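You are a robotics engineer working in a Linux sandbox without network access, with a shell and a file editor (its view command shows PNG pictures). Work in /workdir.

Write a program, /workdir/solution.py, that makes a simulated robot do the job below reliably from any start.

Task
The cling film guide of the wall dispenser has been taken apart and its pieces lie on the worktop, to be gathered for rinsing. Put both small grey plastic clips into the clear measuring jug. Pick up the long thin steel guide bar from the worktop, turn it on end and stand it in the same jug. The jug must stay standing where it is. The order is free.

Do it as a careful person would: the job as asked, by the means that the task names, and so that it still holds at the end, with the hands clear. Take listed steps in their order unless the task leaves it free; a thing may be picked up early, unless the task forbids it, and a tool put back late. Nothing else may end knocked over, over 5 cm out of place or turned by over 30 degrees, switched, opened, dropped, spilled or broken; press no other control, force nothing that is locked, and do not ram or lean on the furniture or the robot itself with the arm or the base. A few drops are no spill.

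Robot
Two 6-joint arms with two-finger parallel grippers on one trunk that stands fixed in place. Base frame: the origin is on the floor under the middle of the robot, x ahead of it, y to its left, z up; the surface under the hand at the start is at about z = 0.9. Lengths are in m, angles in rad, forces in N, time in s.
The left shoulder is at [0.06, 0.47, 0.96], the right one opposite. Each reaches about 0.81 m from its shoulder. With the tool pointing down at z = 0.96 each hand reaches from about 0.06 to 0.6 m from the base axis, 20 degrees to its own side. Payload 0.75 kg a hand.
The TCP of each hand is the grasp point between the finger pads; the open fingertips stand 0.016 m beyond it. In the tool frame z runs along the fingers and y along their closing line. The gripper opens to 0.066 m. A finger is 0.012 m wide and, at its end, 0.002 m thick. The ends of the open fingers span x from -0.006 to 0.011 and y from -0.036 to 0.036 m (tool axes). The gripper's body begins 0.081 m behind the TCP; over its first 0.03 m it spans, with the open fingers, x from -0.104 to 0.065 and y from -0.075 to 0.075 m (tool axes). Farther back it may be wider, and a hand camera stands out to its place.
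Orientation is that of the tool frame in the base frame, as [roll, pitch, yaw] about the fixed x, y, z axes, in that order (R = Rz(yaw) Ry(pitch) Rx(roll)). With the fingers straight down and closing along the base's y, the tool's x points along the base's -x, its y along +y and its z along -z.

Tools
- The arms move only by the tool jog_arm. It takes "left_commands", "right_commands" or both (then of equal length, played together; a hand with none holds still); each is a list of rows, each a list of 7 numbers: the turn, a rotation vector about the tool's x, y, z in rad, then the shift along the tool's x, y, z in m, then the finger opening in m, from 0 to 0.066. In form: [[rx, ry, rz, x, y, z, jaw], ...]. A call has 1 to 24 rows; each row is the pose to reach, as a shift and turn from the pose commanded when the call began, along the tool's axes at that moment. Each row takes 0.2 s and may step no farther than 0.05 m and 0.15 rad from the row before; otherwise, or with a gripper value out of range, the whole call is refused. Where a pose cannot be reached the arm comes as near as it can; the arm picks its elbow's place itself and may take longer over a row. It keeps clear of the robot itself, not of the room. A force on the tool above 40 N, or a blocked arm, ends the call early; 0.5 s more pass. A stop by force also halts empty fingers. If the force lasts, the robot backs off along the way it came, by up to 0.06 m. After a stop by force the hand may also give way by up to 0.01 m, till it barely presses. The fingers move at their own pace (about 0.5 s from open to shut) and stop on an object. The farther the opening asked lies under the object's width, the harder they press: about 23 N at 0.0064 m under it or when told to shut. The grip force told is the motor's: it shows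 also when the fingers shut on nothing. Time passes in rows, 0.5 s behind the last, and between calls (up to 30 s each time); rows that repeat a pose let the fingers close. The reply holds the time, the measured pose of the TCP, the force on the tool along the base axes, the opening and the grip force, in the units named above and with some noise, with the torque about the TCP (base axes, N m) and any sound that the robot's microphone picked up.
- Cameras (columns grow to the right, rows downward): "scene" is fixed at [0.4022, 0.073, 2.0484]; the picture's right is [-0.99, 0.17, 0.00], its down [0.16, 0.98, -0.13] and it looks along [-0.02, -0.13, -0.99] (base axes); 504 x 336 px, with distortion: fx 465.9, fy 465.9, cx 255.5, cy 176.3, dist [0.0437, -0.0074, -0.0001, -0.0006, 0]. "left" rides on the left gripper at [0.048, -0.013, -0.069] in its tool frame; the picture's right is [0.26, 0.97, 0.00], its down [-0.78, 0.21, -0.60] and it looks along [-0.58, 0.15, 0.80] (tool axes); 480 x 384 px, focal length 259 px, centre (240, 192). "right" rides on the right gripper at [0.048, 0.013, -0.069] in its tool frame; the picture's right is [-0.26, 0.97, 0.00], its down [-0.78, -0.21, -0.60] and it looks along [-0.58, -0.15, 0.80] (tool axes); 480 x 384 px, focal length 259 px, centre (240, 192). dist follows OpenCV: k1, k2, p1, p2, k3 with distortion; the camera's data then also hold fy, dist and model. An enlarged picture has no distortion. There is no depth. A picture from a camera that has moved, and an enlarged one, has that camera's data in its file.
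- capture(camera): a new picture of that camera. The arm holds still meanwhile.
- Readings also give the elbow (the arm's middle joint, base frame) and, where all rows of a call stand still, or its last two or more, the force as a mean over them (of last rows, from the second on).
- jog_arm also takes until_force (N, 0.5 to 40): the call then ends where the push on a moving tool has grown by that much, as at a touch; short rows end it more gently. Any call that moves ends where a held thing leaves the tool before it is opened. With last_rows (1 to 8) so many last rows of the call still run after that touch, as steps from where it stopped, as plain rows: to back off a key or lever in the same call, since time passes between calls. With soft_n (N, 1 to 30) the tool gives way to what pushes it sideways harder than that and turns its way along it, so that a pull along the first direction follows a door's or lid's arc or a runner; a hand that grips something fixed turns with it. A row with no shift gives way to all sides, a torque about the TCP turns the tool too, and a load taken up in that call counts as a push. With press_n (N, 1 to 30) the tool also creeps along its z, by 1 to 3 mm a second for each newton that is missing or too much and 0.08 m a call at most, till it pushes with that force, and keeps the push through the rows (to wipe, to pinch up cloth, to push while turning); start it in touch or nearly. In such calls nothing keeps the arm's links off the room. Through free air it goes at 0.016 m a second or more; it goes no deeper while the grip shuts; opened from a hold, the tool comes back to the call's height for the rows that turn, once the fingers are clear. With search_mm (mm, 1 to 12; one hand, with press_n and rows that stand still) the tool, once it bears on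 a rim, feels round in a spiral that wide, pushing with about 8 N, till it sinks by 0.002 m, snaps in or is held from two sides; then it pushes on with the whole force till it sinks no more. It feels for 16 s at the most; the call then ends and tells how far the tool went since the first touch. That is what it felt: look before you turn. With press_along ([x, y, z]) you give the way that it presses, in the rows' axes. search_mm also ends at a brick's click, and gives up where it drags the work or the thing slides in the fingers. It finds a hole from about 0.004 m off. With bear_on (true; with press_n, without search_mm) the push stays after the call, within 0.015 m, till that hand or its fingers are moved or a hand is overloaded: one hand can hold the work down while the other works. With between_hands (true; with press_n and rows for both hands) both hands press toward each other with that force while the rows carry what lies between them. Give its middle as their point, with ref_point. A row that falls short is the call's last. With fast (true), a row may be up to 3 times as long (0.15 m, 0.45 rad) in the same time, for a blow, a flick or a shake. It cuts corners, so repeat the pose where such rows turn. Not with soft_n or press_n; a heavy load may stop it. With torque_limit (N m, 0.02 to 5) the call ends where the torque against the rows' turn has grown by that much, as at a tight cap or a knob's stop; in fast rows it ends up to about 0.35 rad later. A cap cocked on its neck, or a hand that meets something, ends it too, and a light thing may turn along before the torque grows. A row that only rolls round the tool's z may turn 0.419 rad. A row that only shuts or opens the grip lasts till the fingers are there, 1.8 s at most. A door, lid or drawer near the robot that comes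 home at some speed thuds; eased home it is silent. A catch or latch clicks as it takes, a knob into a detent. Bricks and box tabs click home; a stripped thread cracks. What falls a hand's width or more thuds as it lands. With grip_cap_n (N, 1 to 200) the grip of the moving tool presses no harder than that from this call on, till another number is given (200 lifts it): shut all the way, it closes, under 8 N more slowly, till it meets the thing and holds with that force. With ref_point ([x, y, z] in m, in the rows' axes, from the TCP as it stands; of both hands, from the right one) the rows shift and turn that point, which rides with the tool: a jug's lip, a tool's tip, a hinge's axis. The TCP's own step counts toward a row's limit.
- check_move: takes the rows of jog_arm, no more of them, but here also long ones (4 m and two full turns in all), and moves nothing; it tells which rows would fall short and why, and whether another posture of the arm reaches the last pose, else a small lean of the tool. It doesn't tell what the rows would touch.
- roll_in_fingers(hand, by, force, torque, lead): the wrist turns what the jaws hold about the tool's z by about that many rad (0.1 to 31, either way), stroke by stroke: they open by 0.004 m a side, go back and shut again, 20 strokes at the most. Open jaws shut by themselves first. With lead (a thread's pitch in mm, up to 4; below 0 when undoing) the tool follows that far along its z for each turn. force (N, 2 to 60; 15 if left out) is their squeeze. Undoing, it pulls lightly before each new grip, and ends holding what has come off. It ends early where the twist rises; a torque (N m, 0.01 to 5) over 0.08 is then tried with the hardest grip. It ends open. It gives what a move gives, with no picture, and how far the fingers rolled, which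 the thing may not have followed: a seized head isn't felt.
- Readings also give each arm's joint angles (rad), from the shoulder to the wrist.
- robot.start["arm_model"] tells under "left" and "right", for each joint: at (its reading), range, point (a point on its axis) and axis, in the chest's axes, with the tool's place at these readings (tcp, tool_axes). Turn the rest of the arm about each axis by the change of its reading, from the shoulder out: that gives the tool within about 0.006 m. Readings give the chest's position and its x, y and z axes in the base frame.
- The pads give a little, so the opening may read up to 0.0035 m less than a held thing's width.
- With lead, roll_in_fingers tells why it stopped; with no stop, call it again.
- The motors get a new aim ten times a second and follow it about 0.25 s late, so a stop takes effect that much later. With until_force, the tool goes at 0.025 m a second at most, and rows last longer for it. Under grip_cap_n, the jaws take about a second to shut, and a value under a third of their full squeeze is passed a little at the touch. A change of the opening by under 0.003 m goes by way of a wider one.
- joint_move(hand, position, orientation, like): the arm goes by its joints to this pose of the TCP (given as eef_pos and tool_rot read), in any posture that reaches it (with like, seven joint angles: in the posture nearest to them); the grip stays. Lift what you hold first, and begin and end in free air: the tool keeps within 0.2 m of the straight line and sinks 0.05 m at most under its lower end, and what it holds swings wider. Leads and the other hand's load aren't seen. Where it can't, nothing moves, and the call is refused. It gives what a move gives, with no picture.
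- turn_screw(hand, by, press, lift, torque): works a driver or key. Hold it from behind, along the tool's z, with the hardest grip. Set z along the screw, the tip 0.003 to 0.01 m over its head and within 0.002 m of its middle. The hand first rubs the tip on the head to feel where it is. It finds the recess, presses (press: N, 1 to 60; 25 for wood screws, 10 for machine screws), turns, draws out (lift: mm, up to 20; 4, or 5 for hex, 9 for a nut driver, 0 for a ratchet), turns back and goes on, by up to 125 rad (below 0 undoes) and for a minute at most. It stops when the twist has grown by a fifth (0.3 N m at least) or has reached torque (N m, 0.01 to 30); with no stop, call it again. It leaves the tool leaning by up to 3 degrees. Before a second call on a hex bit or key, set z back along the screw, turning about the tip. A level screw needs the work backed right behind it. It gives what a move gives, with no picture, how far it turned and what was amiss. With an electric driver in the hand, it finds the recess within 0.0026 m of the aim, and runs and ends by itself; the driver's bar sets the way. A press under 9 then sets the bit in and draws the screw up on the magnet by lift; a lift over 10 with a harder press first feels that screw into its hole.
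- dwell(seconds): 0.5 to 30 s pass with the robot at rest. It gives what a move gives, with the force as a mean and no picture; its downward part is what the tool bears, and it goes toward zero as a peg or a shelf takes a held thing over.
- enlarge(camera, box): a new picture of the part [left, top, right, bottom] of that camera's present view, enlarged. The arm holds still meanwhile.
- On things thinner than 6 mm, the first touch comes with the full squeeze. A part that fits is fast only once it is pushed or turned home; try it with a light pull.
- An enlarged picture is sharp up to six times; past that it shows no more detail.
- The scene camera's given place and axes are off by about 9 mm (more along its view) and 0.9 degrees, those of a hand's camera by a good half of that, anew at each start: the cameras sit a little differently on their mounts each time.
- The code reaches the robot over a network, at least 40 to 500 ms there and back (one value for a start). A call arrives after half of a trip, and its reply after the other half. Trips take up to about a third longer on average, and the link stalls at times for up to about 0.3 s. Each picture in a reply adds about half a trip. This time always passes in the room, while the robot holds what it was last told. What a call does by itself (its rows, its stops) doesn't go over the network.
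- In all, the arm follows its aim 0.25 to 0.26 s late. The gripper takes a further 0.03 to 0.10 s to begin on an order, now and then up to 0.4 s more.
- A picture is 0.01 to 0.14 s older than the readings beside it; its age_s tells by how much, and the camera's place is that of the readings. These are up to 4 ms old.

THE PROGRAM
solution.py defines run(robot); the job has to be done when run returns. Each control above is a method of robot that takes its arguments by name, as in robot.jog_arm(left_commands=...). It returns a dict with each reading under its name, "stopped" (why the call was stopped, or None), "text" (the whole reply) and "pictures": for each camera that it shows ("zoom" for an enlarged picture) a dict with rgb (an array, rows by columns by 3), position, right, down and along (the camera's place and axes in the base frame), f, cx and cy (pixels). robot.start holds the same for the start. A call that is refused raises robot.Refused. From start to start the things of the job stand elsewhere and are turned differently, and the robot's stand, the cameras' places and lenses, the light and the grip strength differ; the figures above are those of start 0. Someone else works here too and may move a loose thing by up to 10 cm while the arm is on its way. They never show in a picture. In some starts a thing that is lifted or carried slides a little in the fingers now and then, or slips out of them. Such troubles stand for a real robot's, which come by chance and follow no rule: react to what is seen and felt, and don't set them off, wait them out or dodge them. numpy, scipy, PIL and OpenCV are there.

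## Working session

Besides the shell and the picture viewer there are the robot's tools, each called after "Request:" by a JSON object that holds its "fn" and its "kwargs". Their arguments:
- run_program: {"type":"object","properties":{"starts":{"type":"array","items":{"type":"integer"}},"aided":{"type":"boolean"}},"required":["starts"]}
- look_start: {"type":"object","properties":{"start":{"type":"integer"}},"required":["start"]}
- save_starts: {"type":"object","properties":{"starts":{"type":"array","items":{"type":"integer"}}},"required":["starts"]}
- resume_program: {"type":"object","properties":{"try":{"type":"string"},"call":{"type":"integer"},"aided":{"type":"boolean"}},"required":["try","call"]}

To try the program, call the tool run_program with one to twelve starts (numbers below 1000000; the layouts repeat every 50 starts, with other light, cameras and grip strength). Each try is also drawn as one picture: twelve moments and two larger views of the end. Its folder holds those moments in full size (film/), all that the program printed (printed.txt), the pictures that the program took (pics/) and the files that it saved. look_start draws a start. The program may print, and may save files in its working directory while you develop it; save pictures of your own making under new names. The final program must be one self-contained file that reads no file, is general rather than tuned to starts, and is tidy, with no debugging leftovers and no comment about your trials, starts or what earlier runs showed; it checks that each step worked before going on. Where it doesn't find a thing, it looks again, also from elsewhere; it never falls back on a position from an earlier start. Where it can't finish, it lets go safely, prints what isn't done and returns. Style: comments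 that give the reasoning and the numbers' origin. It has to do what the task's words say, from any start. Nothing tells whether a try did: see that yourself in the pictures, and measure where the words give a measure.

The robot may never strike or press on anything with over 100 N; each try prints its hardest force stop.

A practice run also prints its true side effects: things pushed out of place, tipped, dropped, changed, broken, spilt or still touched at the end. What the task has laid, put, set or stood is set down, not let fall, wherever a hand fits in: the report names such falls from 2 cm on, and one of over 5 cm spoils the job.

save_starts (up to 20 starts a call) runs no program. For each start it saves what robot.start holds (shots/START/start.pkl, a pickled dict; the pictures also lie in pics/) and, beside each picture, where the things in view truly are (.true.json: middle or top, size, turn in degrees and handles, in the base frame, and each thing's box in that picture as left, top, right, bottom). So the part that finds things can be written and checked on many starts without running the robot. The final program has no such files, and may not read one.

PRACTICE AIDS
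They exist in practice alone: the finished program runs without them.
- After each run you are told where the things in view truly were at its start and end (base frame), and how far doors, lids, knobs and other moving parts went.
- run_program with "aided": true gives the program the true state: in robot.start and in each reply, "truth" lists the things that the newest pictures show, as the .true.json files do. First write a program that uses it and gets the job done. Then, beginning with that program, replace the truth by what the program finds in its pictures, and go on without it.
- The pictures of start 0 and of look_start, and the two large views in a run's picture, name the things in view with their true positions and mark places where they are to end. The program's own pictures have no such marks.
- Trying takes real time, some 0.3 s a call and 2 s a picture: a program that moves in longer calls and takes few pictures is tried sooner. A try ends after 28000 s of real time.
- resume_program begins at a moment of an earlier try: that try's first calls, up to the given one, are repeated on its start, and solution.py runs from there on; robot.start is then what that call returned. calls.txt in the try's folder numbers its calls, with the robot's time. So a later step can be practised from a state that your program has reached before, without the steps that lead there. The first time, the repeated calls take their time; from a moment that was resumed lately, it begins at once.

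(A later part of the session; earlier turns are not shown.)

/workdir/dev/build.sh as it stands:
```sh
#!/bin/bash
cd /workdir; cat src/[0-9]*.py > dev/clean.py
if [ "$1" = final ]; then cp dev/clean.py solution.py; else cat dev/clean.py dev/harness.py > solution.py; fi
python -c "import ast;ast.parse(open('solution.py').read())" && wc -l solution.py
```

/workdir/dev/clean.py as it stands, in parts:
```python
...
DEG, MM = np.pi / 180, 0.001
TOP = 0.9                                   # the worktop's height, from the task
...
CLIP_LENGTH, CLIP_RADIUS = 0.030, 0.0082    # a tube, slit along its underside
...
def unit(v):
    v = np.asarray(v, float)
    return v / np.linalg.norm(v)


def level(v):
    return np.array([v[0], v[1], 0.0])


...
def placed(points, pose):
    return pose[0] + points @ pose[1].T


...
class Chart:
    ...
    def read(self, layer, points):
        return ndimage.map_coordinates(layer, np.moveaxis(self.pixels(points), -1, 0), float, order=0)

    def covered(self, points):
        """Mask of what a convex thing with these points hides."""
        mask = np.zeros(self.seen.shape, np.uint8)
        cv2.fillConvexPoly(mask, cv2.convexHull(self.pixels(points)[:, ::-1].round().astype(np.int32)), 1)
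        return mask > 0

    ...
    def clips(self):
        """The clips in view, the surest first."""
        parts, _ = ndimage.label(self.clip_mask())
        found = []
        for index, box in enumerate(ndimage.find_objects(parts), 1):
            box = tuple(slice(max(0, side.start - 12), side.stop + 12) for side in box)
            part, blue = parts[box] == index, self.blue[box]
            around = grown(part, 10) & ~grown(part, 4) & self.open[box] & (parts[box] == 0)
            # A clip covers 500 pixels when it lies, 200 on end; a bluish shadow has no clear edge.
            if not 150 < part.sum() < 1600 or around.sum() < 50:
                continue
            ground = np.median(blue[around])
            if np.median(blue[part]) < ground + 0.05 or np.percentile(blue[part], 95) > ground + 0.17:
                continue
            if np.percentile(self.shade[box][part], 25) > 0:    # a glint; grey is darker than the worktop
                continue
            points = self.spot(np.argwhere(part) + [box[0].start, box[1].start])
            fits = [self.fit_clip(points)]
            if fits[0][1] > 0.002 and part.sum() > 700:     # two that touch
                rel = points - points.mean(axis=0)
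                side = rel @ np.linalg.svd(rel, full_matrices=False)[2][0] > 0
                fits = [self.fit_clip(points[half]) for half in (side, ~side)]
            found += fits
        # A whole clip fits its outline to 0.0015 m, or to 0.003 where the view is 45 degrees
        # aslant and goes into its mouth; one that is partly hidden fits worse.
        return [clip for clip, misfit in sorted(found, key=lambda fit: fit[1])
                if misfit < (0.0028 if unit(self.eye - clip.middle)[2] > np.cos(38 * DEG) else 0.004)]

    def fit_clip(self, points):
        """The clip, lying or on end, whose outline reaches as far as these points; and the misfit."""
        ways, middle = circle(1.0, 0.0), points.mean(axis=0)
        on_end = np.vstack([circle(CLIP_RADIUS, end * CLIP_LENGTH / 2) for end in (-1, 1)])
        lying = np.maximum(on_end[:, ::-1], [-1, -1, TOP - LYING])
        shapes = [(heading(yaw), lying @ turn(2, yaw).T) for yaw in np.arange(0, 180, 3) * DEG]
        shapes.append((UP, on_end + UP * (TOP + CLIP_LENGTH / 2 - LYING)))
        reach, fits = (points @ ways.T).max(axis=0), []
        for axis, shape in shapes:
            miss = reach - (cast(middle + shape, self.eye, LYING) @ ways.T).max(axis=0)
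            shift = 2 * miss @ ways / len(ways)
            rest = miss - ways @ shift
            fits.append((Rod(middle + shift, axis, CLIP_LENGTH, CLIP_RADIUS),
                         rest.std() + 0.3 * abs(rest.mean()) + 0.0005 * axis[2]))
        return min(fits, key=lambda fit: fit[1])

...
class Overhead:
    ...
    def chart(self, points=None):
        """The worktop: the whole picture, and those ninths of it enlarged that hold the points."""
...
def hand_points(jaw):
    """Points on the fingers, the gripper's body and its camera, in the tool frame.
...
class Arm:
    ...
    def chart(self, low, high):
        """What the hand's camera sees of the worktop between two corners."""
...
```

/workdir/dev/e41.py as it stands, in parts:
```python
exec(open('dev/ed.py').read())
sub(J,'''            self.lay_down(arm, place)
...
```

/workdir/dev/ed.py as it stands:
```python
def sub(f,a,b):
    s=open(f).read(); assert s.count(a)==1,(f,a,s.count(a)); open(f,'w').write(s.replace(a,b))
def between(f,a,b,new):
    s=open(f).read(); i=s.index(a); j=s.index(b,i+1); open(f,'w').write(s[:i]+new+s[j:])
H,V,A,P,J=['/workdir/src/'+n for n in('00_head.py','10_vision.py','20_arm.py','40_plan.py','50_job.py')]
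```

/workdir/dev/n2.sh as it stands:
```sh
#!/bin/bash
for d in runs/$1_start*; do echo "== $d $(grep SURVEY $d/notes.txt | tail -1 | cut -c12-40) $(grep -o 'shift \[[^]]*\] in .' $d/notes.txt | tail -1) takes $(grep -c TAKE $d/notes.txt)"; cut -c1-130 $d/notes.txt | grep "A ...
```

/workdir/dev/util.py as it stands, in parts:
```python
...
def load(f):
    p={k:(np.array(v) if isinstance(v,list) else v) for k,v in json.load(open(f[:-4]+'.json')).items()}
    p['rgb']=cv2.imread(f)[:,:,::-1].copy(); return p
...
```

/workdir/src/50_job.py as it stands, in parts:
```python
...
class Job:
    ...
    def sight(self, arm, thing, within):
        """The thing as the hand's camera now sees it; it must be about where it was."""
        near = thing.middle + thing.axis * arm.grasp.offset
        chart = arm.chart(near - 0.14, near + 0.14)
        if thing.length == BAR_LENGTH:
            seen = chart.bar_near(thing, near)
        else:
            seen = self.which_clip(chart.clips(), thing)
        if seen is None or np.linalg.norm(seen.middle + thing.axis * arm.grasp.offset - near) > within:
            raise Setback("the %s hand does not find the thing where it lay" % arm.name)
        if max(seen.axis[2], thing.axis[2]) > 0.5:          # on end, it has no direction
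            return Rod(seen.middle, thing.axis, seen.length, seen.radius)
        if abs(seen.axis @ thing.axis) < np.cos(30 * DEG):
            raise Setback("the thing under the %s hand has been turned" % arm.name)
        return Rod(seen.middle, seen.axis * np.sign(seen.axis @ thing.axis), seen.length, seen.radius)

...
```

View /workdir/dev/m.png

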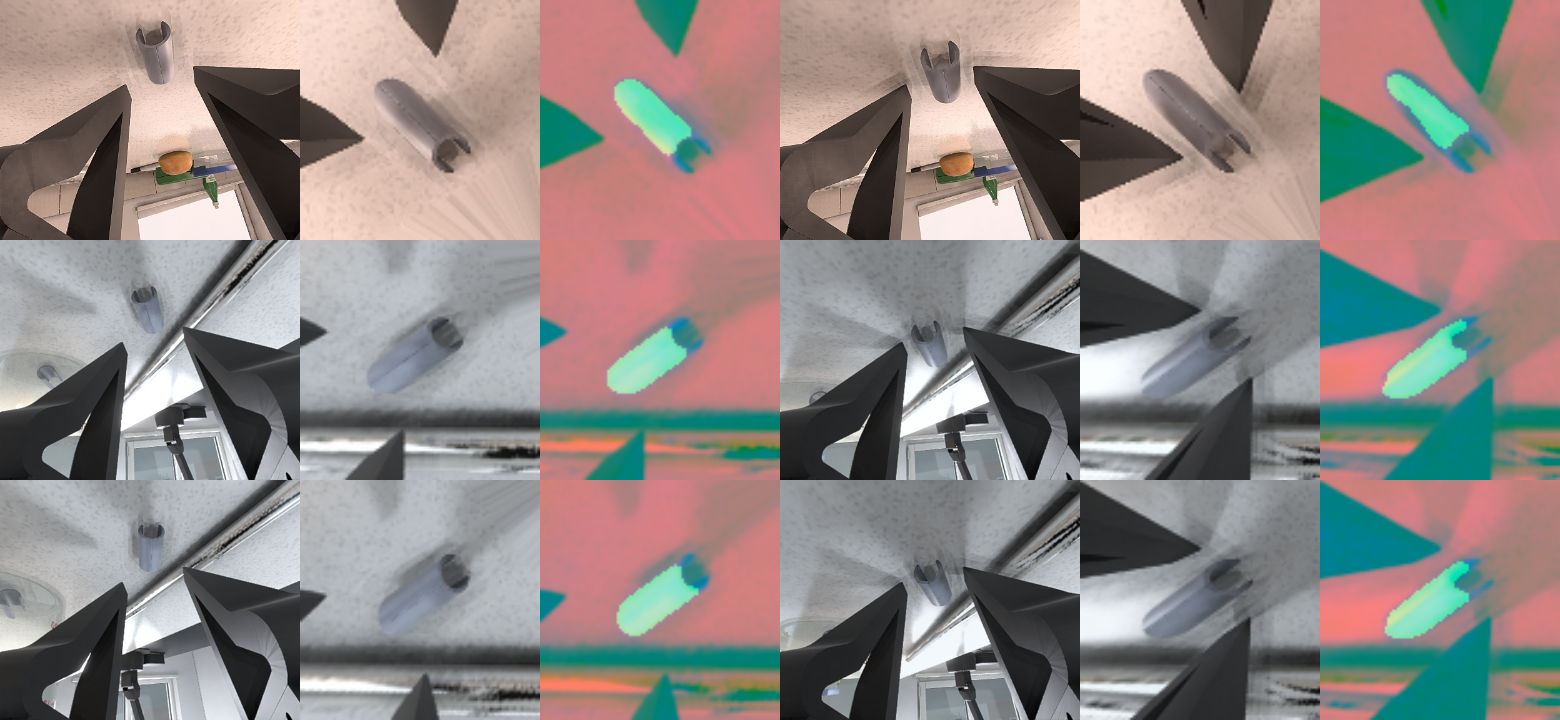

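```bash
cd /workdir && cat > dev/e42.py <<'EOF'
exec(open('dev/ed.py').read())
between(V,"        # A whole clip fits its outline to 0.0015 m","    def fit_clip(",'''        # A whole clip fits its outline to 0.0015 m; where the view goes into its mouth, to 0.003 at
        # 45 degrees aslant and 0.0045 at 60.  One that is partly hidden fits worse.
        return [clip for clip, misfit in sorted(found, key=lambda fit: fit[1])
                if misfit < np.interp(self.slant(clip.middle) / DEG, (37, 40, 60), (0.0028, 0.004, 0.006))]

''')
sub(V,'''    def covered(self, points):''','''    def slant(self, point):
        """The angle from the vertical at which a point is seen."""
        return np.arccos(unit(self.eye - point)[2])

    def covered(self, points):''')
sub(J,'''        if max(seen.axis[2], thing.axis[2]) > 0.5:          # on end, it has no direction
''','''        # On end, a clip has no direction; seen far aslant, its outline tells it only to 20 degrees.
        if thing.length == CLIP_LENGTH and (max(seen.axis[2], thing.axis[2]) > 0.5
                                            or chart.slant(seen.middle) > 50 * DEG):
''')
EOF
python dev/e42.py && dev/build.sh && python dev/v29.py 020_start139:120
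```

```text
1648 solution.py
020_start139:120 [(424, [0, 2], 3, np.float64(4.4), 'view 58', -0.59, [0.07, 0.08])] 1
```

Request:
{"fn": "run_program", "kwargs": {"starts": [139,79,189,110,136,51,55,58,64,68], "aided": true}}

```text
start 139: the program ran to its end; ended at 245 s after 183 calls; force stops 0; side effects: none; picture: runs/021_start139/film.png
truly, at the start (base frame, m): measuring jug middle [0.687, -0.15, 0.972], turned 38.0 degrees; film clip middle [0.519, -0.052, 0.907], turned -110.0 degrees; guide bar middle [0.448, -0.131, 0.907], turned 87.0 degrees; film clip's sprung half middle [0.457, 0.145, 0.908], turned to -6.0 degrees (shut -6.0, open 28.0)
truly, at the end (base frame, m): film clip middle [0.69, -0.182, 0.91], turned 16.0 degrees; measuring jug middle [0.686, -0.15, 0.972], turned 38.0 degrees; film clip middle [0.639, -0.144, 0.911], turned 52.0 degrees; guide bar middle [0.617, -0.167, 1.058], turned 3.0 degrees
truly, parts that move: film clip's sprung half turns from -6 (shut) to 28 (open) degrees: -6 at the start, -6.1 to -6 on the way, -6 at the end; top right kitchen unit drawer slides from 0 (shut) to 575 (open) mm: 0 at the start, 0 to 0 on the way, 0 at the end; second right kitchen unit drawer slides from 0 (shut) to 575 (open) mm: 0 at the start, 0 to 0 on the way, 0 at the end; film clip's sprung half turns from -6 (shut) to 28 (open) degrees: -6 at the start, -6 to -6 on the way, -6 at the end; film clip's sprung half turns from -6 (shut) to 28 (open) degrees: -6 at the start, -6 to -6 on the way, -6 at the end; film clip's sprung half turns from -6 (shut) to 28 (open) degrees: -6.1 at the start, -6.1 to -6.1 on the way, -6.1 at the end; film clip's sprung half turns from -6 (shut) to 28 (open) degrees: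 -6.1 at the start, -6.1 to -6.1 on the way, -6.1 at the end; film clip's sprung half turns from -6 (shut) to 28 (open) degrees: -6.1 at the start, -6.1 to -6.1 on the way, -6.1 at the end
done: both clips and the bar are in the jug

start 79: the program ran to its end; ended at 217 s after 139 calls; force stops 0; side effects: none; picture: runs/021_start79/film.png
truly, at the start (base frame, m): film clip middle [0.308, 0.085, 0.907], turned 144.0 degrees; measuring jug middle [0.485, -0.024, 0.972], turned -56.0 degrees; film clip middle [0.399, -0.199, 0.907], turned -139.0 degrees; guide bar middle [0.36, -0.04, 0.907], turned -90.0 degrees; lid middle [0.59, 0.45, 0.959], turned -84.0 degrees; food box middle [0.59, 0.45, 0.93], turned -84.0 degrees; film clip's sprung half middle [0.392, -0.192, 0.908], turned to -6.0 degrees (shut -6.0, open 28.0); cherry tomato middle [0.594, -0.341, 0.922], turned -10.0 degrees; cherry tomato middle [0.61, -0.368, 0.922], turned -90.0 degrees; cereal bowl middle [0.61, -0.35, 0.934], turned -90.0 degrees; tomato middle [0.63, -0.56, 0.931], turned -90.0 degrees; side plate middle [0.62, -0.57, 0.91], turned -70.0 degrees; bread roll middle [0.59, 0.27, 0.923]; cherry tomato middle [0.626, -0.341, 0.922], turned -50.0 degrees
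truly, at the end (base frame, m): film clip middle [0.506, -0.017, 0.911], turned 109.0 degrees; measuring jug middle [0.485, -0.025, 0.972], turned -57.0 degrees; film clip middle [0.482, 0.015, 0.915], turned 17.0 degrees; guide bar middle [0.426, -0.037, 1.058], turned -151.0 degrees; lid middle [0.59, 0.45, 0.959], turned -84.0 degrees; food box middle [0.59, 0.45, 0.93], turned -84.0 degrees; cherry tomato middle [0.594, -0.341, 0.922], turned -10.0 degrees; cherry tomato middle [0.61, -0.368, 0.922], turned -90.0 degrees; cereal bowl middle [0.61, -0.35, 0.934], turned -90.0 degrees; tomato middle [0.63, -0.56, 0.931], turned -90.0 degrees; bread roll middle [0.59, 0.27, 0.923]; side plate middle [0.62, -0.57, 0.91], turned -70.0 degrees; cherry tomato middle [0.626, -0.341, 0.922], turned -50.0 degrees
truly, parts that move: film clip's sprung half turns from -6 (shut) to 28 (open) degrees: -6 at the start, -6 to -6 on the way, -6 at the end; film clip's sprung half turns from -6 (shut) to 28 (open) degrees: -6 at the start, -6 to -6 on the way, -6 at the end; film clip's sprung half turns from -6 (shut) to 28 (open) degrees: -6 at the start, -6 to -6 on the way, -6 at the end; film clip's sprung half turns from -6 (shut) to 28 (open) degrees: -6.1 at the start, -6.1 to -6.1 on the way, -6.1 at the end; film clip's sprung half turns from -6 (shut) to 28 (open) degrees: -6.1 at the start, -6.1 to -6.1 on the way, -6.1 at the end; film clip's sprung half turns from -6 (shut) to 28 (open) degrees: -6.1 at the start, -6.1 to -6.1 on the way, -6.1 at the end; film clip's sprung half turns from -6 (shut) to 28 (open) degrees: -6.1 at the start, -6.1 to -6.1 on the way, -6.1 at the end; dispenser lid turns from 0 (shut) to 102 (open) degrees: 101.7 at the start, 101.7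 to 101.7 on the way, 101.7 at the end
done: both clips and the bar are in the jug

start 189: the program ran to its end; ended at 309 s after 247 calls; force stops 0; side effects: none; picture: runs/021_start189/film.png
truly, at the start (base frame, m): film clip middle [0.451, 0.153, 0.907], turned 34.0 degrees; measuring jug middle [0.687, -0.15, 0.972], turned 38.0 degrees; film clip middle [0.519, -0.052, 0.907], turned -110.0 degrees; guide bar middle [0.448, -0.131, 0.907], turned 87.0 degrees; film clip's sprung half middle [0.457, 0.145, 0.908], turned to -6.0 degrees (shut -6.0, open 28.0)
truly, at the end (base frame, m): film clip middle [0.679, -0.14, 0.911], turned 30.0 degrees; measuring jug middle [0.685, -0.15, 0.972], turned 38.0 degrees; film clip middle [0.695, -0.022, 0.911], turned 42.0 degrees; guide bar middle [0.616, -0.163, 1.058], turned -1.0 degrees
truly, parts that move: film clip's sprung half turns from -6 (shut) to 28 (open) degrees: -6 at the start, -6 to -6 on the way, -6 at the end; film clip's sprung half turns from -6 (shut) to 28 (open) degrees: -6 at the start, -6 to -6 on the way, -6 at the end; film clip's sprung half turns from -6 (shut) to 28 (open) degrees: -6 at the start, -6 to -6 on the way, -6 at the end; top right kitchen unit drawer slides from 0 (shut) to 575 (open) mm: 0 at the start, 0 to 0 on the way, 0 at the end; second right kitchen unit drawer slides from 0 (shut) to 575 (open) mm: 0 at the start, 0 to 0 on the way, 0 at the end; film clip's sprung half turns from -6 (shut) to 28 (open) degrees: -6 at the start, -6 to -6 on the way, -6 at the end; film clip's sprung half turns from -6 (shut) to 28 (open) degrees: -6 at the start, -6 to -6 on the way, -6 at the end; film clip's sprung half turns from -6 (shut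) to 28 (open) degrees: -6 at the start, -6 to -6 on the way, -6 at the end
setback: the right hand does not find the thing where it lay
setback: the right hand could not line up with the thing
setback: the right hand lost what it held
not done: 1 of the 2 clips seen in the jug

start 110: the program ran to its end; ended at 199 s after 143 calls; force stops 0; side effects: none; picture: runs/021_start110/film.png
truly, at the start (base frame, m): film clip middle [0.315, 0.147, 0.907], turned 12.0 degrees; measuring jug middle [0.573, -0.105, 0.972], turned 78.0 degrees; film clip middle [0.446, -0.135, 0.907], turned 139.0 degrees; guide bar middle [0.374, -0.06, 0.907], turned -81.0 degrees; lid middle [0.59, 0.45, 0.959], turned -84.0 degrees; food box middle [0.59, 0.45, 0.93], turned -84.0 degrees; cherry tomato middle [0.594, -0.341, 0.922], turned -10.0 degrees; cherry tomato middle [0.61, -0.368, 0.922], turned -90.0 degrees; cereal bowl middle [0.61, -0.35, 0.934], turned -90.0 degrees; tomato middle [0.63, -0.56, 0.931], turned -90.0 degrees; film clip's sprung half middle [0.317, 0.138, 0.908], turned to -6.0 degrees (shut -6.0, open 28.0); side plate middle [0.62, -0.57, 0.91], turned -70.0 degrees; bread roll middle [0.59, 0.27, 0.923]; cherry tomato middle [0.626, -0.341, 0.922], turned -50.0 degrees; film clip's sprung half middle [0.453, -0.128, 0.908], turned to -6.0 degrees (shut -6.0, open 28.0)
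truly, at the end (base frame, m): film clip middle [0.534, -0.107, 0.91], turned -123.0 degrees; measuring jug middle [0.569, -0.105, 0.972], turned 78.0 degrees; guide bar middle [0.51, -0.13, 1.058], turned -170.0 degrees; lid middle [0.59, 0.45, 0.959], turned -84.0 degrees; food box middle [0.59, 0.45, 0.93], turned -84.0 degrees; cherry tomato middle [0.594, -0.341, 0.922], turned -10.0 degrees; cherry tomato middle [0.61, -0.368, 0.922], turned -90.0 degrees; cereal bowl middle [0.61, -0.35, 0.934], turned -90.0 degrees; tomato middle [0.63, -0.56, 0.931], turned -90.0 degrees; side plate middle [0.62, -0.57, 0.91], turned -70.0 degrees; cherry tomato middle [0.626, -0.341, 0.922], turned -50.0 degrees; bread roll middle [0.59, 0.27, 0.923]
truly, parts that move: film clip's sprung half turns from -6 (shut) to 28 (open) degrees: -6 at the start, -6 to -6 on the way, -6 at the end; film clip's sprung half turns from -6 (shut) to 28 (open) degrees: -6 at the start, -6 to -6 on the way, -6 at the end; film clip's sprung half turns from -6 (shut) to 28 (open) degrees: -6.1 at the start, -6.1 to -6.1 on the way, -6.1 at the end; film clip's sprung half turns from -6 (shut) to 28 (open) degrees: -6.1 at the start, -6.1 to -6.1 on the way, -6.1 at the end; film clip's sprung half turns from -6 (shut) to 28 (open) degrees: -6.1 at the start, -6.1 to -6.1 on the way, -6.1 at the end; film clip's sprung half turns from -6 (shut) to 28 (open) degrees: -6.1 at the start, -6.1 to -6.1 on the way, -6.1 at the end; film clip's sprung half turns from -6 (shut) to 28 (open) degrees: -6.1 at the start, -6.1 to -6.1 on the way, -6.1 at the end; film clip's sprung half turns from -6 (shut) to 28 (open) degrees: -6.1 at the start, -6.1 to -6.1 on the way, -6.1 at the end
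done: both clips and the bar are in the jug

start 136: the program ran to its end; ended at 227 s after 172 calls; force stops 0; side effects: none; picture: runs/021_start136/film.png
truly, at the start (base frame, m): film clip middle [0.304, 0.122, 0.907], turned -22.0 degrees; measuring jug middle [0.591, -0.183, 0.972], turned -100.0 degrees; guide bar middle [0.363, -0.029, 0.907], turned -173.0 degrees; lid middle [0.59, 0.4, 0.959], turned -84.0 degrees; food box middle [0.59, 0.4, 0.93], turned -84.0 degrees; cherry tomato middle [0.594, -0.391, 0.922], turned -10.0 degrees; cereal bowl middle [0.61, -0.4, 0.934], turned -90.0 degrees; cherry tomato middle [0.61, -0.418, 0.922], turned -90.0 degrees; cherry tomato middle [0.626, -0.391, 0.922], turned -50.0 degrees; film clip's sprung half middle [0.366, -0.137, 0.908], turned to -6.0 degrees (shut -6.0, open 28.0); tomato middle [0.63, -0.61, 0.931], turned -90.0 degrees; side plate middle [0.62, -0.62, 0.91], turned -70.0 degrees; film clip's sprung half middle [0.301, 0.113, 0.908], turned to -6.0 degrees (shut -6.0, open 28.0); sponge middle [0.62, 0.66, 0.916]; top left kitchen unit drawer middle [0.521, 0.395, 0.777], slid to 0.0 (shut 0.0, open 0.575); bread roll middle [0.59, 0.22, 0.923]
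truly, at the end (base frame, m): measuring jug middle [0.59, -0.184, 0.972], turned -100.0 degrees; guide bar middle [0.553, -0.21, 1.059], turned -135.0 degrees; lid middle [0.59, 0.4, 0.959], turned -84.0 degrees; food box middle [0.59, 0.4, 0.93], turned -84.0 degrees; cherry tomato middle [0.594, -0.391, 0.922], turned -10.0 degrees; cereal bowl middle [0.61, -0.4, 0.934], turned -90.0 degrees; cherry tomato middle [0.61, -0.418, 0.922], turned -90.0 degrees; cherry tomato middle [0.626, -0.391, 0.922], turned -50.0 degrees; tomato middle [0.63, -0.61, 0.931], turned -90.0 degrees; side plate middle [0.62, -0.62, 0.91], turned -70.0 degrees; sponge middle [0.62, 0.66, 0.916]; top left kitchen unit drawer middle [0.521, 0.395, 0.777], slid to 0.0 (shut 0.0, open 0.575); bread roll middle [0.59, 0.22, 0.923]
truly, parts that move: film clip's sprung half turns from -6 (shut) to 28 (open) degrees: -6 at the start, -6 to -6 on the way, -6 at the end; film clip's sprung half turns from -6 (shut) to 28 (open) degrees: -6 at the start, -6 to -6 on the way, -6 at the end; top left kitchen unit drawer slides from 0 (shut) to 575 (open) mm: 0 at the start, 0 to 0 on the way, 0 at the end; top right kitchen unit drawer slides from 0 (shut) to 575 (open) mm: 0 at the start, 0 to 0 on the way, 0 at the end; second right kitchen unit drawer slides from 0 (shut) to 575 (open) mm: 0 at the start, 0 to 0 on the way, 0 at the end; film clip's sprung half turns from -6 (shut) to 28 (open) degrees: -6 at the start, -6 to -6 on the way, -6 at the end; film clip's sprung half turns from -6 (shut) to 28 (open) degrees: -6 at the start, -6 to -6 on the way, -6 at the end; film clip's sprung half turns from -6 (shut) to 28 (open) degrees: -6.1 at the start, -6.1 to -6.1 on the way, -6.1 at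 the end
setback: the right hand does not find the thing where it lay
done: both clips and the bar are in the jug

start 51: the program ran to its end; ended at 193 s after 163 calls; force stops 0; side effects: none; picture: runs/021_start51/film.png
truly, at the start (base frame, m): film clip middle [0.311, 0.051, 0.907], turned 33.0 degrees; measuring jug middle [0.5, -0.174, 0.972], turned -34.0 degrees; film clip middle [0.289, -0.215, 0.907], turned 165.0 degrees; guide bar middle [0.453, -0.015, 0.907], turned 3.0 degrees; lid middle [0.59, 0.4, 0.959], turned -84.0 degrees; film clip's sprung half middle [0.291, -0.206, 0.908], turned to -6.0 degrees (shut -6.0, open 28.0); food box middle [0.59, 0.4, 0.93], turned -84.0 degrees; cherry tomato middle [0.594, -0.391, 0.922], turned -10.0 degrees; cereal bowl middle [0.61, -0.4, 0.934], turned -90.0 degrees; cherry tomato middle [0.61, -0.418, 0.922], turned -90.0 degrees; cherry tomato middle [0.626, -0.391, 0.922], turned -50.0 degrees; tomato middle [0.63, -0.61, 0.931], turned -90.0 degrees; side plate middle [0.62, -0.62, 0.91], turned -70.0 degrees; sponge middle [0.62, 0.66, 0.916]; top left kitchen unit drawer middle [0.521, 0.395, 0.777], slid to 0.0 (shut 0.0, open 0.575)
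truly, at the end (base frame, m): measuring jug middle [0.501, -0.174, 0.972], turned -34.0 degrees; guide bar middle [0.462, -0.216, 1.059], turned 66.0 degrees; lid middle [0.59, 0.4, 0.959], turned -84.0 degrees; food box middle [0.59, 0.4, 0.93], turned -84.0 degrees; cherry tomato middle [0.594, -0.391, 0.922], turned -10.0 degrees; cereal bowl middle [0.61, -0.4, 0.934], turned -90.0 degrees; cherry tomato middle [0.61, -0.418, 0.922], turned -90.0 degrees; cherry tomato middle [0.626, -0.391, 0.922], turned -50.0 degrees; tomato middle [0.63, -0.61, 0.931], turned -90.0 degrees; side plate middle [0.62, -0.62, 0.91], turned -70.0 degrees; sponge middle [0.62, 0.66, 0.916]; top left kitchen unit drawer middle [0.521, 0.395, 0.777], slid to 0.0 (shut 0.0, open 0.575); bread roll middle [0.59, 0.22, 0.923]
truly, parts that move: film clip's sprung half turns from -6 (shut) to 28 (open) degrees: -6 at the start, -6 to -6 on the way, -6 at the end; top left kitchen unit drawer slides from 0 (shut) to 575 (open) mm: 0 at the start, 0 to 0 on the way, 0 at the end; film clip's sprung half turns from -6 (shut) to 28 (open) degrees: -6 at the start, -6.1 to -6 on the way, -6.1 at the end; film clip's sprung half turns from -6 (shut) to 28 (open) degrees: -6 at the start, -6 to -6 on the way, -6 at the end; top right kitchen unit drawer slides from 0 (shut) to 575 (open) mm: 0 at the start, 0 to 0 on the way, 0 at the end; second right kitchen unit drawer slides from 0 (shut) to 575 (open) mm: 0 at the start, 0 to 0 on the way, 0 at the end; film clip's sprung half turns from -6 (shut) to 28 (open) degrees: -6.1 at the start, -6.1 to -6.1 on the way, -6.1 at the end; film clip's sprung half turns from -6 (shut) to 28 (open) degrees: -6.1 at the start, -6.1 to -6.1 on the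 way, -6.1 at the end
done: both clips and the bar are in the jug

start 55: the program ran to its end; ended at 214 s after 137 calls; force stops 0; side effects: none; picture: runs/021_start55/film.png
truly, at the start (base frame, m): film clip middle [0.244, -0.107, 0.907], turned 15.0 degrees; measuring jug middle [0.52, -0.193, 0.972], turned -18.0 degrees; film clip middle [0.307, -0.206, 0.907], turned -85.0 degrees; guide bar middle [0.422, 0.009, 0.907], turned -2.0 degrees; lid middle [0.59, 0.4, 0.959], turned -84.0 degrees; film clip's sprung half middle [0.298, -0.207, 0.908], turned to -6.0 degrees (shut -6.0, open 28.0); food box middle [0.59, 0.4, 0.93], turned -84.0 degrees; cherry tomato middle [0.594, -0.391, 0.922], turned -10.0 degrees; cereal bowl middle [0.61, -0.4, 0.934], turned -90.0 degrees; cherry tomato middle [0.61, -0.418, 0.922], turned -90.0 degrees; cherry tomato middle [0.626, -0.391, 0.922], turned -50.0 degrees; tomato middle [0.63, -0.61, 0.931], turned -90.0 degrees; side plate middle [0.62, -0.62, 0.91], turned -70.0 degrees; film clip's sprung half middle [0.246, -0.116, 0.908], turned to -6.0 degrees (shut -6.0, open 28.0); sponge middle [0.62, 0.66, 0.916]
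truly, at the end (base frame, m): film clip middle [0.499, -0.162, 0.915], turned 87.0 degrees; measuring jug middle [0.52, -0.194, 0.972], turned -18.0 degrees; guide bar middle [0.472, -0.235, 1.058], turned 54.0 degrees; lid middle [0.59, 0.4, 0.959], turned -84.0 degrees; food box middle [0.59, 0.4, 0.93], turned -84.0 degrees; cherry tomato middle [0.594, -0.391, 0.922], turned -10.0 degrees; cereal bowl middle [0.61, -0.4, 0.934], turned -90.0 degrees; cherry tomato middle [0.61, -0.418, 0.922], turned -90.0 degrees; cherry tomato middle [0.626, -0.391, 0.922], turned -50.0 degrees; tomato middle [0.63, -0.61, 0.931], turned -90.0 degrees; side plate middle [0.62, -0.62, 0.91], turned -70.0 degrees; sponge middle [0.62, 0.66, 0.916]; film clip's sprung half middle [0.494, -0.161, 0.906], turned to -6.0 degrees (shut -6.0, open 28.0)
truly, parts that move: film clip's sprung half turns from -6 (shut) to 28 (open) degrees: -6 at the start, -6 to -6 on the way, -6 at the end; film clip's sprung half turns from -6 (shut) to 28 (open) degrees: -6 at the start, -6 to -6 on the way, -6 at the end; film clip's sprung half turns from -6 (shut) to 28 (open) degrees: -6.1 at the start, -6.1 to -6.1 on the way, -6.1 at the end; film clip's sprung half turns from -6 (shut) to 28 (open) degrees: -6.1 at the start, -6.1 to -6.1 on the way, -6.1 at the end; film clip's sprung half turns from -6 (shut) to 28 (open) degrees: -6.1 at the start, -6.1 to -6.1 on the way, -6.1 at the end; film clip's sprung half turns from -6 (shut) to 28 (open) degrees: -6.1 at the start, -6.1 to -6.1 on the way, -6.1 at the end; film clip's sprung half turns from -6 (shut) to 28 (open) degrees: -6.1 at the start, -6.1 to -6.1 on the way, -6.1 at the end; film clip's sprung half turns from -6 (shut)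 to 28 (open) degrees: -6.1 at the start, -6.1 to -6.1 on the way, -6.1 at the end
done: both clips and the bar are in the jug

start 58: the program ran to its end; ended at 290 s after 194 calls; force stops 0; side effects: none; picture: runs/021_start58/film.png
truly, at the start (base frame, m): film clip middle [0.366, -0.118, 0.907], turned -136.0 degrees; measuring jug middle [0.544, -0.171, 0.972], turned -129.0 degrees; film clip middle [0.359, -0.279, 0.907], turned -105.0 degrees; guide bar middle [0.266, -0.099, 0.907], turned 94.0 degrees; film clip's sprung half middle [0.35, -0.277, 0.908], turned to -6.0 degrees (shut -6.0, open 28.0); lid middle [0.59, 0.4, 0.959], turned -84.0 degrees; film clip's sprung half middle [0.359, -0.111, 0.908], turned to -6.0 degrees (shut -6.0, open 28.0); food box middle [0.59, 0.4, 0.93], turned -84.0 degrees; cherry tomato middle [0.594, -0.391, 0.922], turned -10.0 degrees; cereal bowl middle [0.61, -0.4, 0.934], turned -90.0 degrees; sponge middle [0.62, 0.66, 0.916]
truly, at the end (base frame, m): measuring jug middle [0.544, -0.17, 0.972], turned -129.0 degrees; film clip middle [0.541, -0.151, 0.91], turned -75.0 degrees; guide bar middle [0.5, -0.179, 1.06], turned 10.0 degrees; lid middle [0.59, 0.4, 0.959], turned -84.0 degrees; food box middle [0.59, 0.4, 0.93], turned -84.0 degrees; cherry tomato middle [0.594, -0.391, 0.922], turned -10.0 degrees; cereal bowl middle [0.61, -0.4, 0.934], turned -90.0 degrees; cherry tomato middle [0.61, -0.419, 0.922], turned -90.0 degrees; cherry tomato middle [0.626, -0.391, 0.922], turned -50.0 degrees; tomato middle [0.63, -0.61, 0.931], turned -90.0 degrees; side plate middle [0.62, -0.62, 0.91], turned -70.0 degrees; sponge middle [0.62, 0.66, 0.916]
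truly, parts that move: film clip's sprung half turns from -6 (shut) to 28 (open) degrees: -6 at the start, -6 to -6 on the way, -6 at the end; film clip's sprung half turns from -6 (shut) to 28 (open) degrees: -6 at the start, -6.1 to -6 on the way, -6.1 at the end; film clip's sprung half turns from -6 (shut) to 28 (open) degrees: -6.1 at the start, -6.1 to -6.1 on the way, -6.1 at the end; film clip's sprung half turns from -6 (shut) to 28 (open) degrees: -6.1 at the start, -6.1 to -6.1 on the way, -6.1 at the end; film clip's sprung half turns from -6 (shut) to 28 (open) degrees: -6.1 at the start, -6.1 to -6.1 on the way, -6.1 at the end; film clip's sprung half turns from -6 (shut) to 28 (open) degrees: -6.1 at the start, -6.1 to -6.1 on the way, -6.1 at the end; film clip's sprung half turns from -6 (shut) to 28 (open) degrees: -6.1 at the start, -6.1 to -6.1 on the way, -6.1 at the end; film clip's sprung half turns from -6 (shut) to 28 (open) degrees: -6.1 at the start, -6.1 to -6.1 on the way, -6.1 at the end
setback: the hand and the scene camera disagree about a clip's place
done: both clips and the bar are in the jug

start 64: the program ran to its end; ended at 268 s after 199 calls; force stops 0; side effects: none; picture: runs/021_start64/film.png
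truly, at the start (base frame, m): film clip middle [0.268, -0.03, 0.907], turned -151.0 degrees; measuring jug middle [0.546, -0.057, 0.972], turned -153.0 degrees; film clip middle [0.242, -0.232, 0.907], turned -62.0 degrees; guide bar middle [0.317, -0.113, 0.907], turned 93.0 degrees; lid middle [0.59, 0.45, 0.959], turned -84.0 degrees; film clip's sprung half middle [0.233, -0.236, 0.908], turned to -6.0 degrees (shut -6.0, open 28.0); food box middle [0.59, 0.45, 0.93], turned -84.0 degrees; cherry tomato middle [0.594, -0.341, 0.922], turned -10.0 degrees; cherry tomato middle [0.61, -0.368, 0.922], turned -90.0 degrees; cereal bowl middle [0.61, -0.35, 0.934], turned -90.0 degrees; tomato middle [0.63, -0.56, 0.931], turned -90.0 degrees; side plate middle [0.62, -0.57, 0.91], turned -70.0 degrees; bread roll middle [0.59, 0.27, 0.923]; cherry tomato middle [0.626, -0.341, 0.922], turned -50.0 degrees
truly, at the end (base frame, m): film clip middle [0.547, -0.062, 0.908], turned -5.0 degrees; measuring jug middle [0.546, -0.057, 0.972], turned -153.0 degrees; film clip middle [0.587, -0.035, 0.912], turned -60.0 degrees; guide bar middle [0.503, -0.06, 1.059], turned 3.0 degrees; lid middle [0.59, 0.45, 0.959], turned -84.0 degrees; food box middle [0.59, 0.45, 0.93], turned -84.0 degrees; cherry tomato middle [0.594, -0.341, 0.922], turned -10.0 degrees; cherry tomato middle [0.61, -0.368, 0.922], turned -90.0 degrees; cereal bowl middle [0.61, -0.35, 0.934], turned -90.0 degrees; tomato middle [0.63, -0.56, 0.931], turned -90.0 degrees; side plate middle [0.62, -0.57, 0.91], turned -70.0 degrees; bread roll middle [0.59, 0.27, 0.923]; cherry tomato middle [0.626, -0.341, 0.922], turned -50.0 degrees
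truly, parts that move: film clip's sprung half turns from -6 (shut) to 28 (open) degrees: -6 at the start, -6 to -6 on the way, -6 at the end; film clip's sprung half turns from -6 (shut) to 28 (open) degrees: -6 at the start, -6 to -6 on the way, -6 at the end; film clip's sprung half turns from -6 (shut) to 28 (open) degrees: -6 at the start, -6 to -6 on the way, -6 at the end; top right kitchen unit drawer slides from 0 (shut) to 575 (open) mm: 0 at the start, 0 to 0 on the way, 0 at the end; second right kitchen unit drawer slides from 0 (shut) to 575 (open) mm: 0 at the start, 0 to 0 on the way, 0 at the end; film clip's sprung half turns from -6 (shut) to 28 (open) degrees: -6.1 at the start, -6.1 to -6.1 on the way, -6.1 at the end; film clip's sprung half turns from -6 (shut) to 28 (open) degrees: -6.1 at the start, -6.1 to -6.1 on the way, -6.1 at the end; film clip's sprung half turns from -6 (shut) to 28 (open) degrees: -6.1 at the start, -6.1 to -6.1 on the way, -6.1 at the end
setback: the hand and the scene camera disagree about a clip's place
done: both clips and the bar are in the jug

start 68: the program ran to its end; ended at 242 s after 155 calls; force stops 0; side effects: none; picture: runs/021_start68/film.png
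truly, at the start (base frame, m): film clip middle [0.272, -0.041, 0.907], turned -152.0 degrees; measuring jug middle [0.516, -0.032, 0.972], turned -105.0 degrees; film clip middle [0.262, 0.06, 0.907], turned 87.0 degrees; guide bar middle [0.365, -0.019, 0.907], turned 81.0 degrees; lid middle [0.59, 0.5, 0.959], turned -84.0 degrees; food box middle [0.59, 0.5, 0.93], turned -84.0 degrees; bread roll middle [0.59, 0.32, 0.923]; tomato middle [0.63, -0.51, 0.931], turned -90.0 degrees; side plate middle [0.62, -0.52, 0.91], turned -70.0 degrees; cherry tomato middle [0.594, -0.291, 0.922], turned -10.0 degrees; cherry tomato middle [0.61, -0.318, 0.922], turned -90.0 degrees; cereal bowl middle [0.61, -0.3, 0.934], turned -90.0 degrees; cherry tomato middle [0.626, -0.291, 0.922], turned -50.0 degrees; top left kitchen unit drawer middle [0.521, 0.495, 0.777], slid to 0.0 (shut 0.0, open 0.575)
truly, at the end (base frame, m): film clip middle [0.515, -0.04, 0.912], turned -27.0 degrees; measuring jug middle [0.516, -0.032, 0.972], turned -105.0 degrees; film clip middle [0.551, -0.036, 0.912], turned 35.0 degrees; guide bar middle [0.494, -0.068, 1.059], turned 63.0 degrees; lid middle [0.59, 0.5, 0.959], turned -84.0 degrees; food box middle [0.59, 0.5, 0.93], turned -84.0 degrees; bread roll middle [0.59, 0.32, 0.923]; tomato middle [0.63, -0.51, 0.931], turned -90.0 degrees; side plate middle [0.62, -0.52, 0.91], turned -70.0 degrees; cherry tomato middle [0.594, -0.291, 0.922], turned -10.0 degrees; cherry tomato middle [0.61, -0.318, 0.922], turned -90.0 degrees; cereal bowl middle [0.61, -0.3, 0.934], turned -90.0 degrees; top left kitchen unit drawer middle [0.521, 0.495, 0.777], slid to 0.0 (shut 0.0, open 0.575)
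truly, parts that move: top left kitchen unit drawer slides from 0 (shut) to 575 (open) mm: 0 at the start, 0 to 0 on the way, 0 at the end; film clip's sprung half turns from -6 (shut) to 28 (open) degrees: -6 at the start, -6 to -6 on the way, -6 at the end; film clip's sprung half turns from -6 (shut) to 28 (open) degrees: -6 at the start, -6 to -6 on the way, -6 at the end; top right kitchen unit drawer slides from 0 (shut) to 575 (open) mm: 0 at the start, 0 to 0 on the way, 0 at the end; second right kitchen unit drawer slides from 0 (shut) to 575 (open) mm: 0 at the start, 0 to 0 on the way, 0 at the end; film clip's sprung half turns from -6 (shut) to 28 (open) degrees: -6.1 at the start, -6.1 to -6.1 on the way, -6.1 at the end; film clip's sprung half turns from -6 (shut) to 28 (open) degrees: -6.1 at the start, -6.1 to -6.1 on the way, -6.1 at the end; film clip's sprung half turns from -6 (shut) to 28 (open) degrees: -6.1 at the start, -6.1 to -6.1 on the way, -6.1 at the end
done: both clips and the bar are in the jug
```

```bash
cd /workdir && dev/n2.sh 021 | grep -v "AT FLOOR"; grep -v "take SETBACK the .* hand does\|RECOVER" runs/021_start189/notes.txt | cut -c1-190; cat dev/calls.py
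```

```text
== runs/021_start110 jug [564, -111] [-2, 7] bar N shift [-6, 8] in 2 takes 3
== runs/021_start136 jug [597, -172] [5, -1] bar N shift [-13, 6] in 2 takes 4
== runs/021_start139 jug [675, -160] [0, -2] bar N shift [-1, 4] in 2 takes 4
 66 LAY_DOWN
== runs/021_start189 jug [673, -153] [-1, 5] bar N shift [1, -9] in 1 takes 6
 87 LAY_DOWN
169   STOP stopped in row 14 (right hand): the held thing left the tool; the commanded pose is now the measured one
169 put_in_jug SETBACK the right hand lost what it held
== runs/021_start51 jug [487, -161] [-3, 5] bar N shift [8, 1] in 2 takes 3
== runs/021_start55 jug [505, -183] [-2, 6] bar N shift [6, -12] in 2 takes 3
== runs/021_start58 jug [556, -143] [3, 16] bar N shift [23, 4] in 2 takes 4
== runs/021_start64 jug [566, -66] [8, -15] bar N shift [-6, -21] in 2 takes 4
== runs/021_start68 jug [515, -14] [-5, 5] bar No shift [7, -15] in 2 takes 3
== runs/021_start79 jug [481, -12] [3, 1] bar Non shift [-7, -8] in 2 takes 3
 10 SURVEY jug [674, -144] [-2, 14] bar [448, -118] [1, 13] clips [[514, -36], [452, 167]] true [[453, 150, 907], [515, -51, 907]] shift [0, 0] in 0 standing False
 10 TAKE clip right [514, -36] [  0. -22.   0.] 0.0 0.038 cost 1.5
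 12   sight shift [3, -16] off(tool) [18, 7] h 92 ang 3
 17 sight SETBACK the right hand does not find the thing where it lay
 29 SURVEY jug [674, -144] [-2, 14] bar [448, -118] [1, 13] clips [[574, -46], [452, 167]] true [[453, 150, 907], [575, -60, 907]] shift [0, 0] in 0 standing False
 29 TAKE clip right [574, -46] [162.  33.  10.] 0.0 0.038 cost 7.1
 31   sight shift [1, -13] off(tool) [-28, -22] h 85 ang 3
 36   sight shift [0, 1] off(tool) [-1, 0] h 21 ang 1
 39   touch True over lowest 22
 40   sight shift [-3, -8] off(tool) [6, 0] h 7 ang 1
 44   sight shift [3, 8] off(tool) [-7, 0] h 30 ang 0
 49   sight shift [0, 0] off(tool) [0, 0] h 30 ang 9
 52   touch True over lowest 22
 53   sight shift [-4, -9] off(tool) [9, 1] h 7 ang 9
 59   sight shift [3, 8] off(tool) [-8, -1] h 33 ang 0
 59 take SETBACK the right hand could not line up with the thing
 71 SURVEY jug [675, -153] [-1, 5] bar [448, -126] [1, 5] clips [[575, -55], [453, 158]] true [[453, 150, 907], [575, -60, 907]] shift [1, -9] in 0 standing False
 71 TAKE clip left [453, 158] [90. 33.  0.] 0.0 0.052 cost 5.3
 73   sight shift [-1, -5] off(tool) [-42, -4] h 91 ang 1
 78   sight shift [1, 0] off(tool) [0, 0] h 25 ang 1
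 82   touch True over lowest 19
 83   sight shift [0, 1] off(tool) [2, -1] h 4 ang 1
 87   width 0.0297
 87 LAY_DOWN
 91   touch True over lowest 22
106 SURVEY jug [675, -153] [-1, 5] bar [448, -128] [1, 3] clips [[517, -22], [575, -55]] true [[518, -28, 907], [575, -60, 907]] shift [1, -9] in 0 standing False
106 TAKE clip right [517, -22] [180.  24.   0.] 0.0 0.038 cost 1.5
108   sight shift [3, -4] off(tool) [-33, -1] h 92 ang 7
113   sight shift [0, 1] off(tool) [-2, 2] h 19 ang 1
115   touch True over lowest 19
116   sight shift [2, 2] off(tool) [-3, 2] h 4 ang 0
120   width 0.0149
120 PUT_IN_JUG
135   ! heard: thud
149 SURVEY jug [675, -153] [-1, 5] bar [448, -126] [1, 5] clips [[575, -55]] true [[687, -151, 911], [575, -60, 907]] shift [1, -9] in 1 standing False
149 TAKE clip right [575, -55] [288. -32.  10.] 0.0 0.052 cost 7.5
152   sight shift [1, -5] off(tool) [42, -10] h 89 ang 1
157   sight shift [-2, 2] off(tool) [-2, -2] h 24 ang 0
160   touch True over lowest 23
161   sight shift [0, 1] off(tool) [-3, -3] h 8 ang 1
165   width 0.0315
165 PUT_IN_JUG
169   STOP stopped in row 14 (right hand): the held thing left the tool; the commanded pose is now the measured one
169   ! heard: thud
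169 put_in_jug SETBACK the right hand lost what it held
181 SURVEY jug [675, -153] [-1, 5] bar [448, -126] [1, 5] clips [[694, -14]] true [[687, -151, 911], [698, -25, 911]] shift [1, -9] in 1 standing False
181 TAKE bar right [448, -126] [180.  25.   0.] -0.03 0.038 cost 0.1
183   sight shift [0, 0] off(tool) [-34, -2] h 93 ang 4
188   sight shift [0, 0] off(tool) [-2, 2] h 28 ang 5
192   touch True over lowest 18
193   sight shift [-3, 0] off(tool) [0, 5] h 3 ang 1
200   width 0.0128
200 STAND_IN_JUG
211   foot seen off [16, 8] true off [14, 11, 6]
217   foot seen off [-1, 1] true off [-1, 3, 5]
232   touch True over lowest 25
233   AT FLOOR foot(side,lat,z) [-18, 0, 4] rim r 27 lean 18
248 SURVEY jug [673, -153] [-1, 5] bar None None clips [[694, -14]] true [[681, -143, 911], [698, -25, 911]] shift [1, -9] in 1 standing True
import pickle,sys,numpy as np
L=pickle.load(open(f'runs/{sys.argv[1]}/log.pkl','rb')); a,b=int(sys.argv[2]),int(sys.argv[3])
for i,(n,k,r,tag) in list(enumerate(L))[a:b]:
    if n=='jog_arm':
        h='left' if 'left_commands' in k else 'right'; rows=k[h+'_commands']
        print(i,h[0],len(rows),np.round(np.array(rows[-1][3:])*1000,1).tolist(),r[h+'_eef_pos'],r[h+'_ft_force'],r[h+'_gripper_width'],(r['stopped'] or '')[:110],[l[:90] for l in r['text'].split('\n') if 'heard' in l or 'reach' in l] or '')
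    else: print(i,n,tag)
```

```bash
cd /workdir && cat > dev/v30.py <<'EOF'
exec(open('dev/lib.py').read())
R=[]
for d in sorted(glob.glob('runs/0[12][0-9]_start*')):
    if int(d[5:8])<15: continue
    S=pickle.load(open(d+'/state.pkl','rb')); L=pickle.load(open(d+'/log.pkl','rb'))
    for k,a,b,x in S:
        if k=='sight' and x['seen'] and x['thing']['length']<0.1 and 'press_n' in L[a-1][1]:
            h='left' if 'left_commands' in L[a-1][1] else 'right'; jaw=L[a-1][1][h+'_commands'][0][6]
            low=placed(hand_points(jaw)[:6],x['pose'])[:,2].min()-TOP
            eye=np.array(L[a][2]['pictures'][h]['position']); w=x['thing']['middle']-eye; sl=np.arctan2(np.hypot(*w[:2]),-w[2])
            sh=(x['seen']['middle']-x['thing']['middle'])@unit(level(w))
            R.append((np.degrees(sl),low*1000,sh*1000,low*np.tan(sl)*1000))
R=np.array(R); print(len(R))
for lo,hi in((0,20),(20,35),(35,50),(50,70)):
    r=R[(R[:,0]>=lo)&(R[:,0]<hi)]
    print(lo,hi,len(r),'low %.1f+-%.1f shift %.1f+-%.1f'%(r[:,1].mean(),r[:,1].std(),r[:,2].mean(),r[:,2].std()),'corr %.2f'%np.corrcoef(r[:,2],r[:,3])[0,1])
print(R[R[:,0]>50].round(1).tolist())
EOF
python dev/v30.py; python dev/v29.py 021_start189:36 021_start189:40 021_start189:157 021_start189:161
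```

```text
149
0 20 21 low -0.5+-1.6 shift 0.4+-1.0 corr 0.57
20 35 99 low -0.0+-1.2 shift 0.3+-1.1 corr 0.31
35 50 13 low 1.2+-2.1 shift -0.2+-0.8 corr 0.08
50 70 16 low 0.1+-1.2 shift -0.1+-3.7 corr 0.29
[[51.9, 1.6, 0.3, 2.0], [62.1, 0.0, 0.3, 0.0], [53.4, 0.9, 1.8, 1.2], [55.2, -1.2, 4.5, -1.7], [63.9, -1.6, -1.4, -3.2], [60.5, 1.9, 2.5, 3.4], [55.0, -1.6, -0.2, -2.2], [54.8, -1.8, 0.1, -2.5], [52.2, 1.5, -0.3, 1.9], [52.3, 1.8, 0.2, 2.3], [54.5, -0.2, 4.1, -0.3], [61.7, 1.0, 2.2, 1.8], [63.1, -0.5, -8.0, -1.0], [62.3, -0.6, -9.5, -1.1], [63.4, -0.0, -0.2, -0.1], [53.6, 0.7, 2.8, 1.0]]
021_start189:36 [(728, [0, 1], 9, np.float64(2.0), 'view 54', -0.36, [0.09, 0.11])] 1
021_start189:40 [(899, [1, 1], 12, np.float64(2.6), 'view 63', -0.71, [0.08, 0.1])] 1
021_start189:157 [(547, [-2, 2], 0, np.float64(0.5), 'view 14', -0.42, [0.1, 0.12])] 1
021_start189:161 [(550, [0, 1], 0, np.float64(0.6), 'view 17', -0.45, [0.1, 0.12])] 1
```

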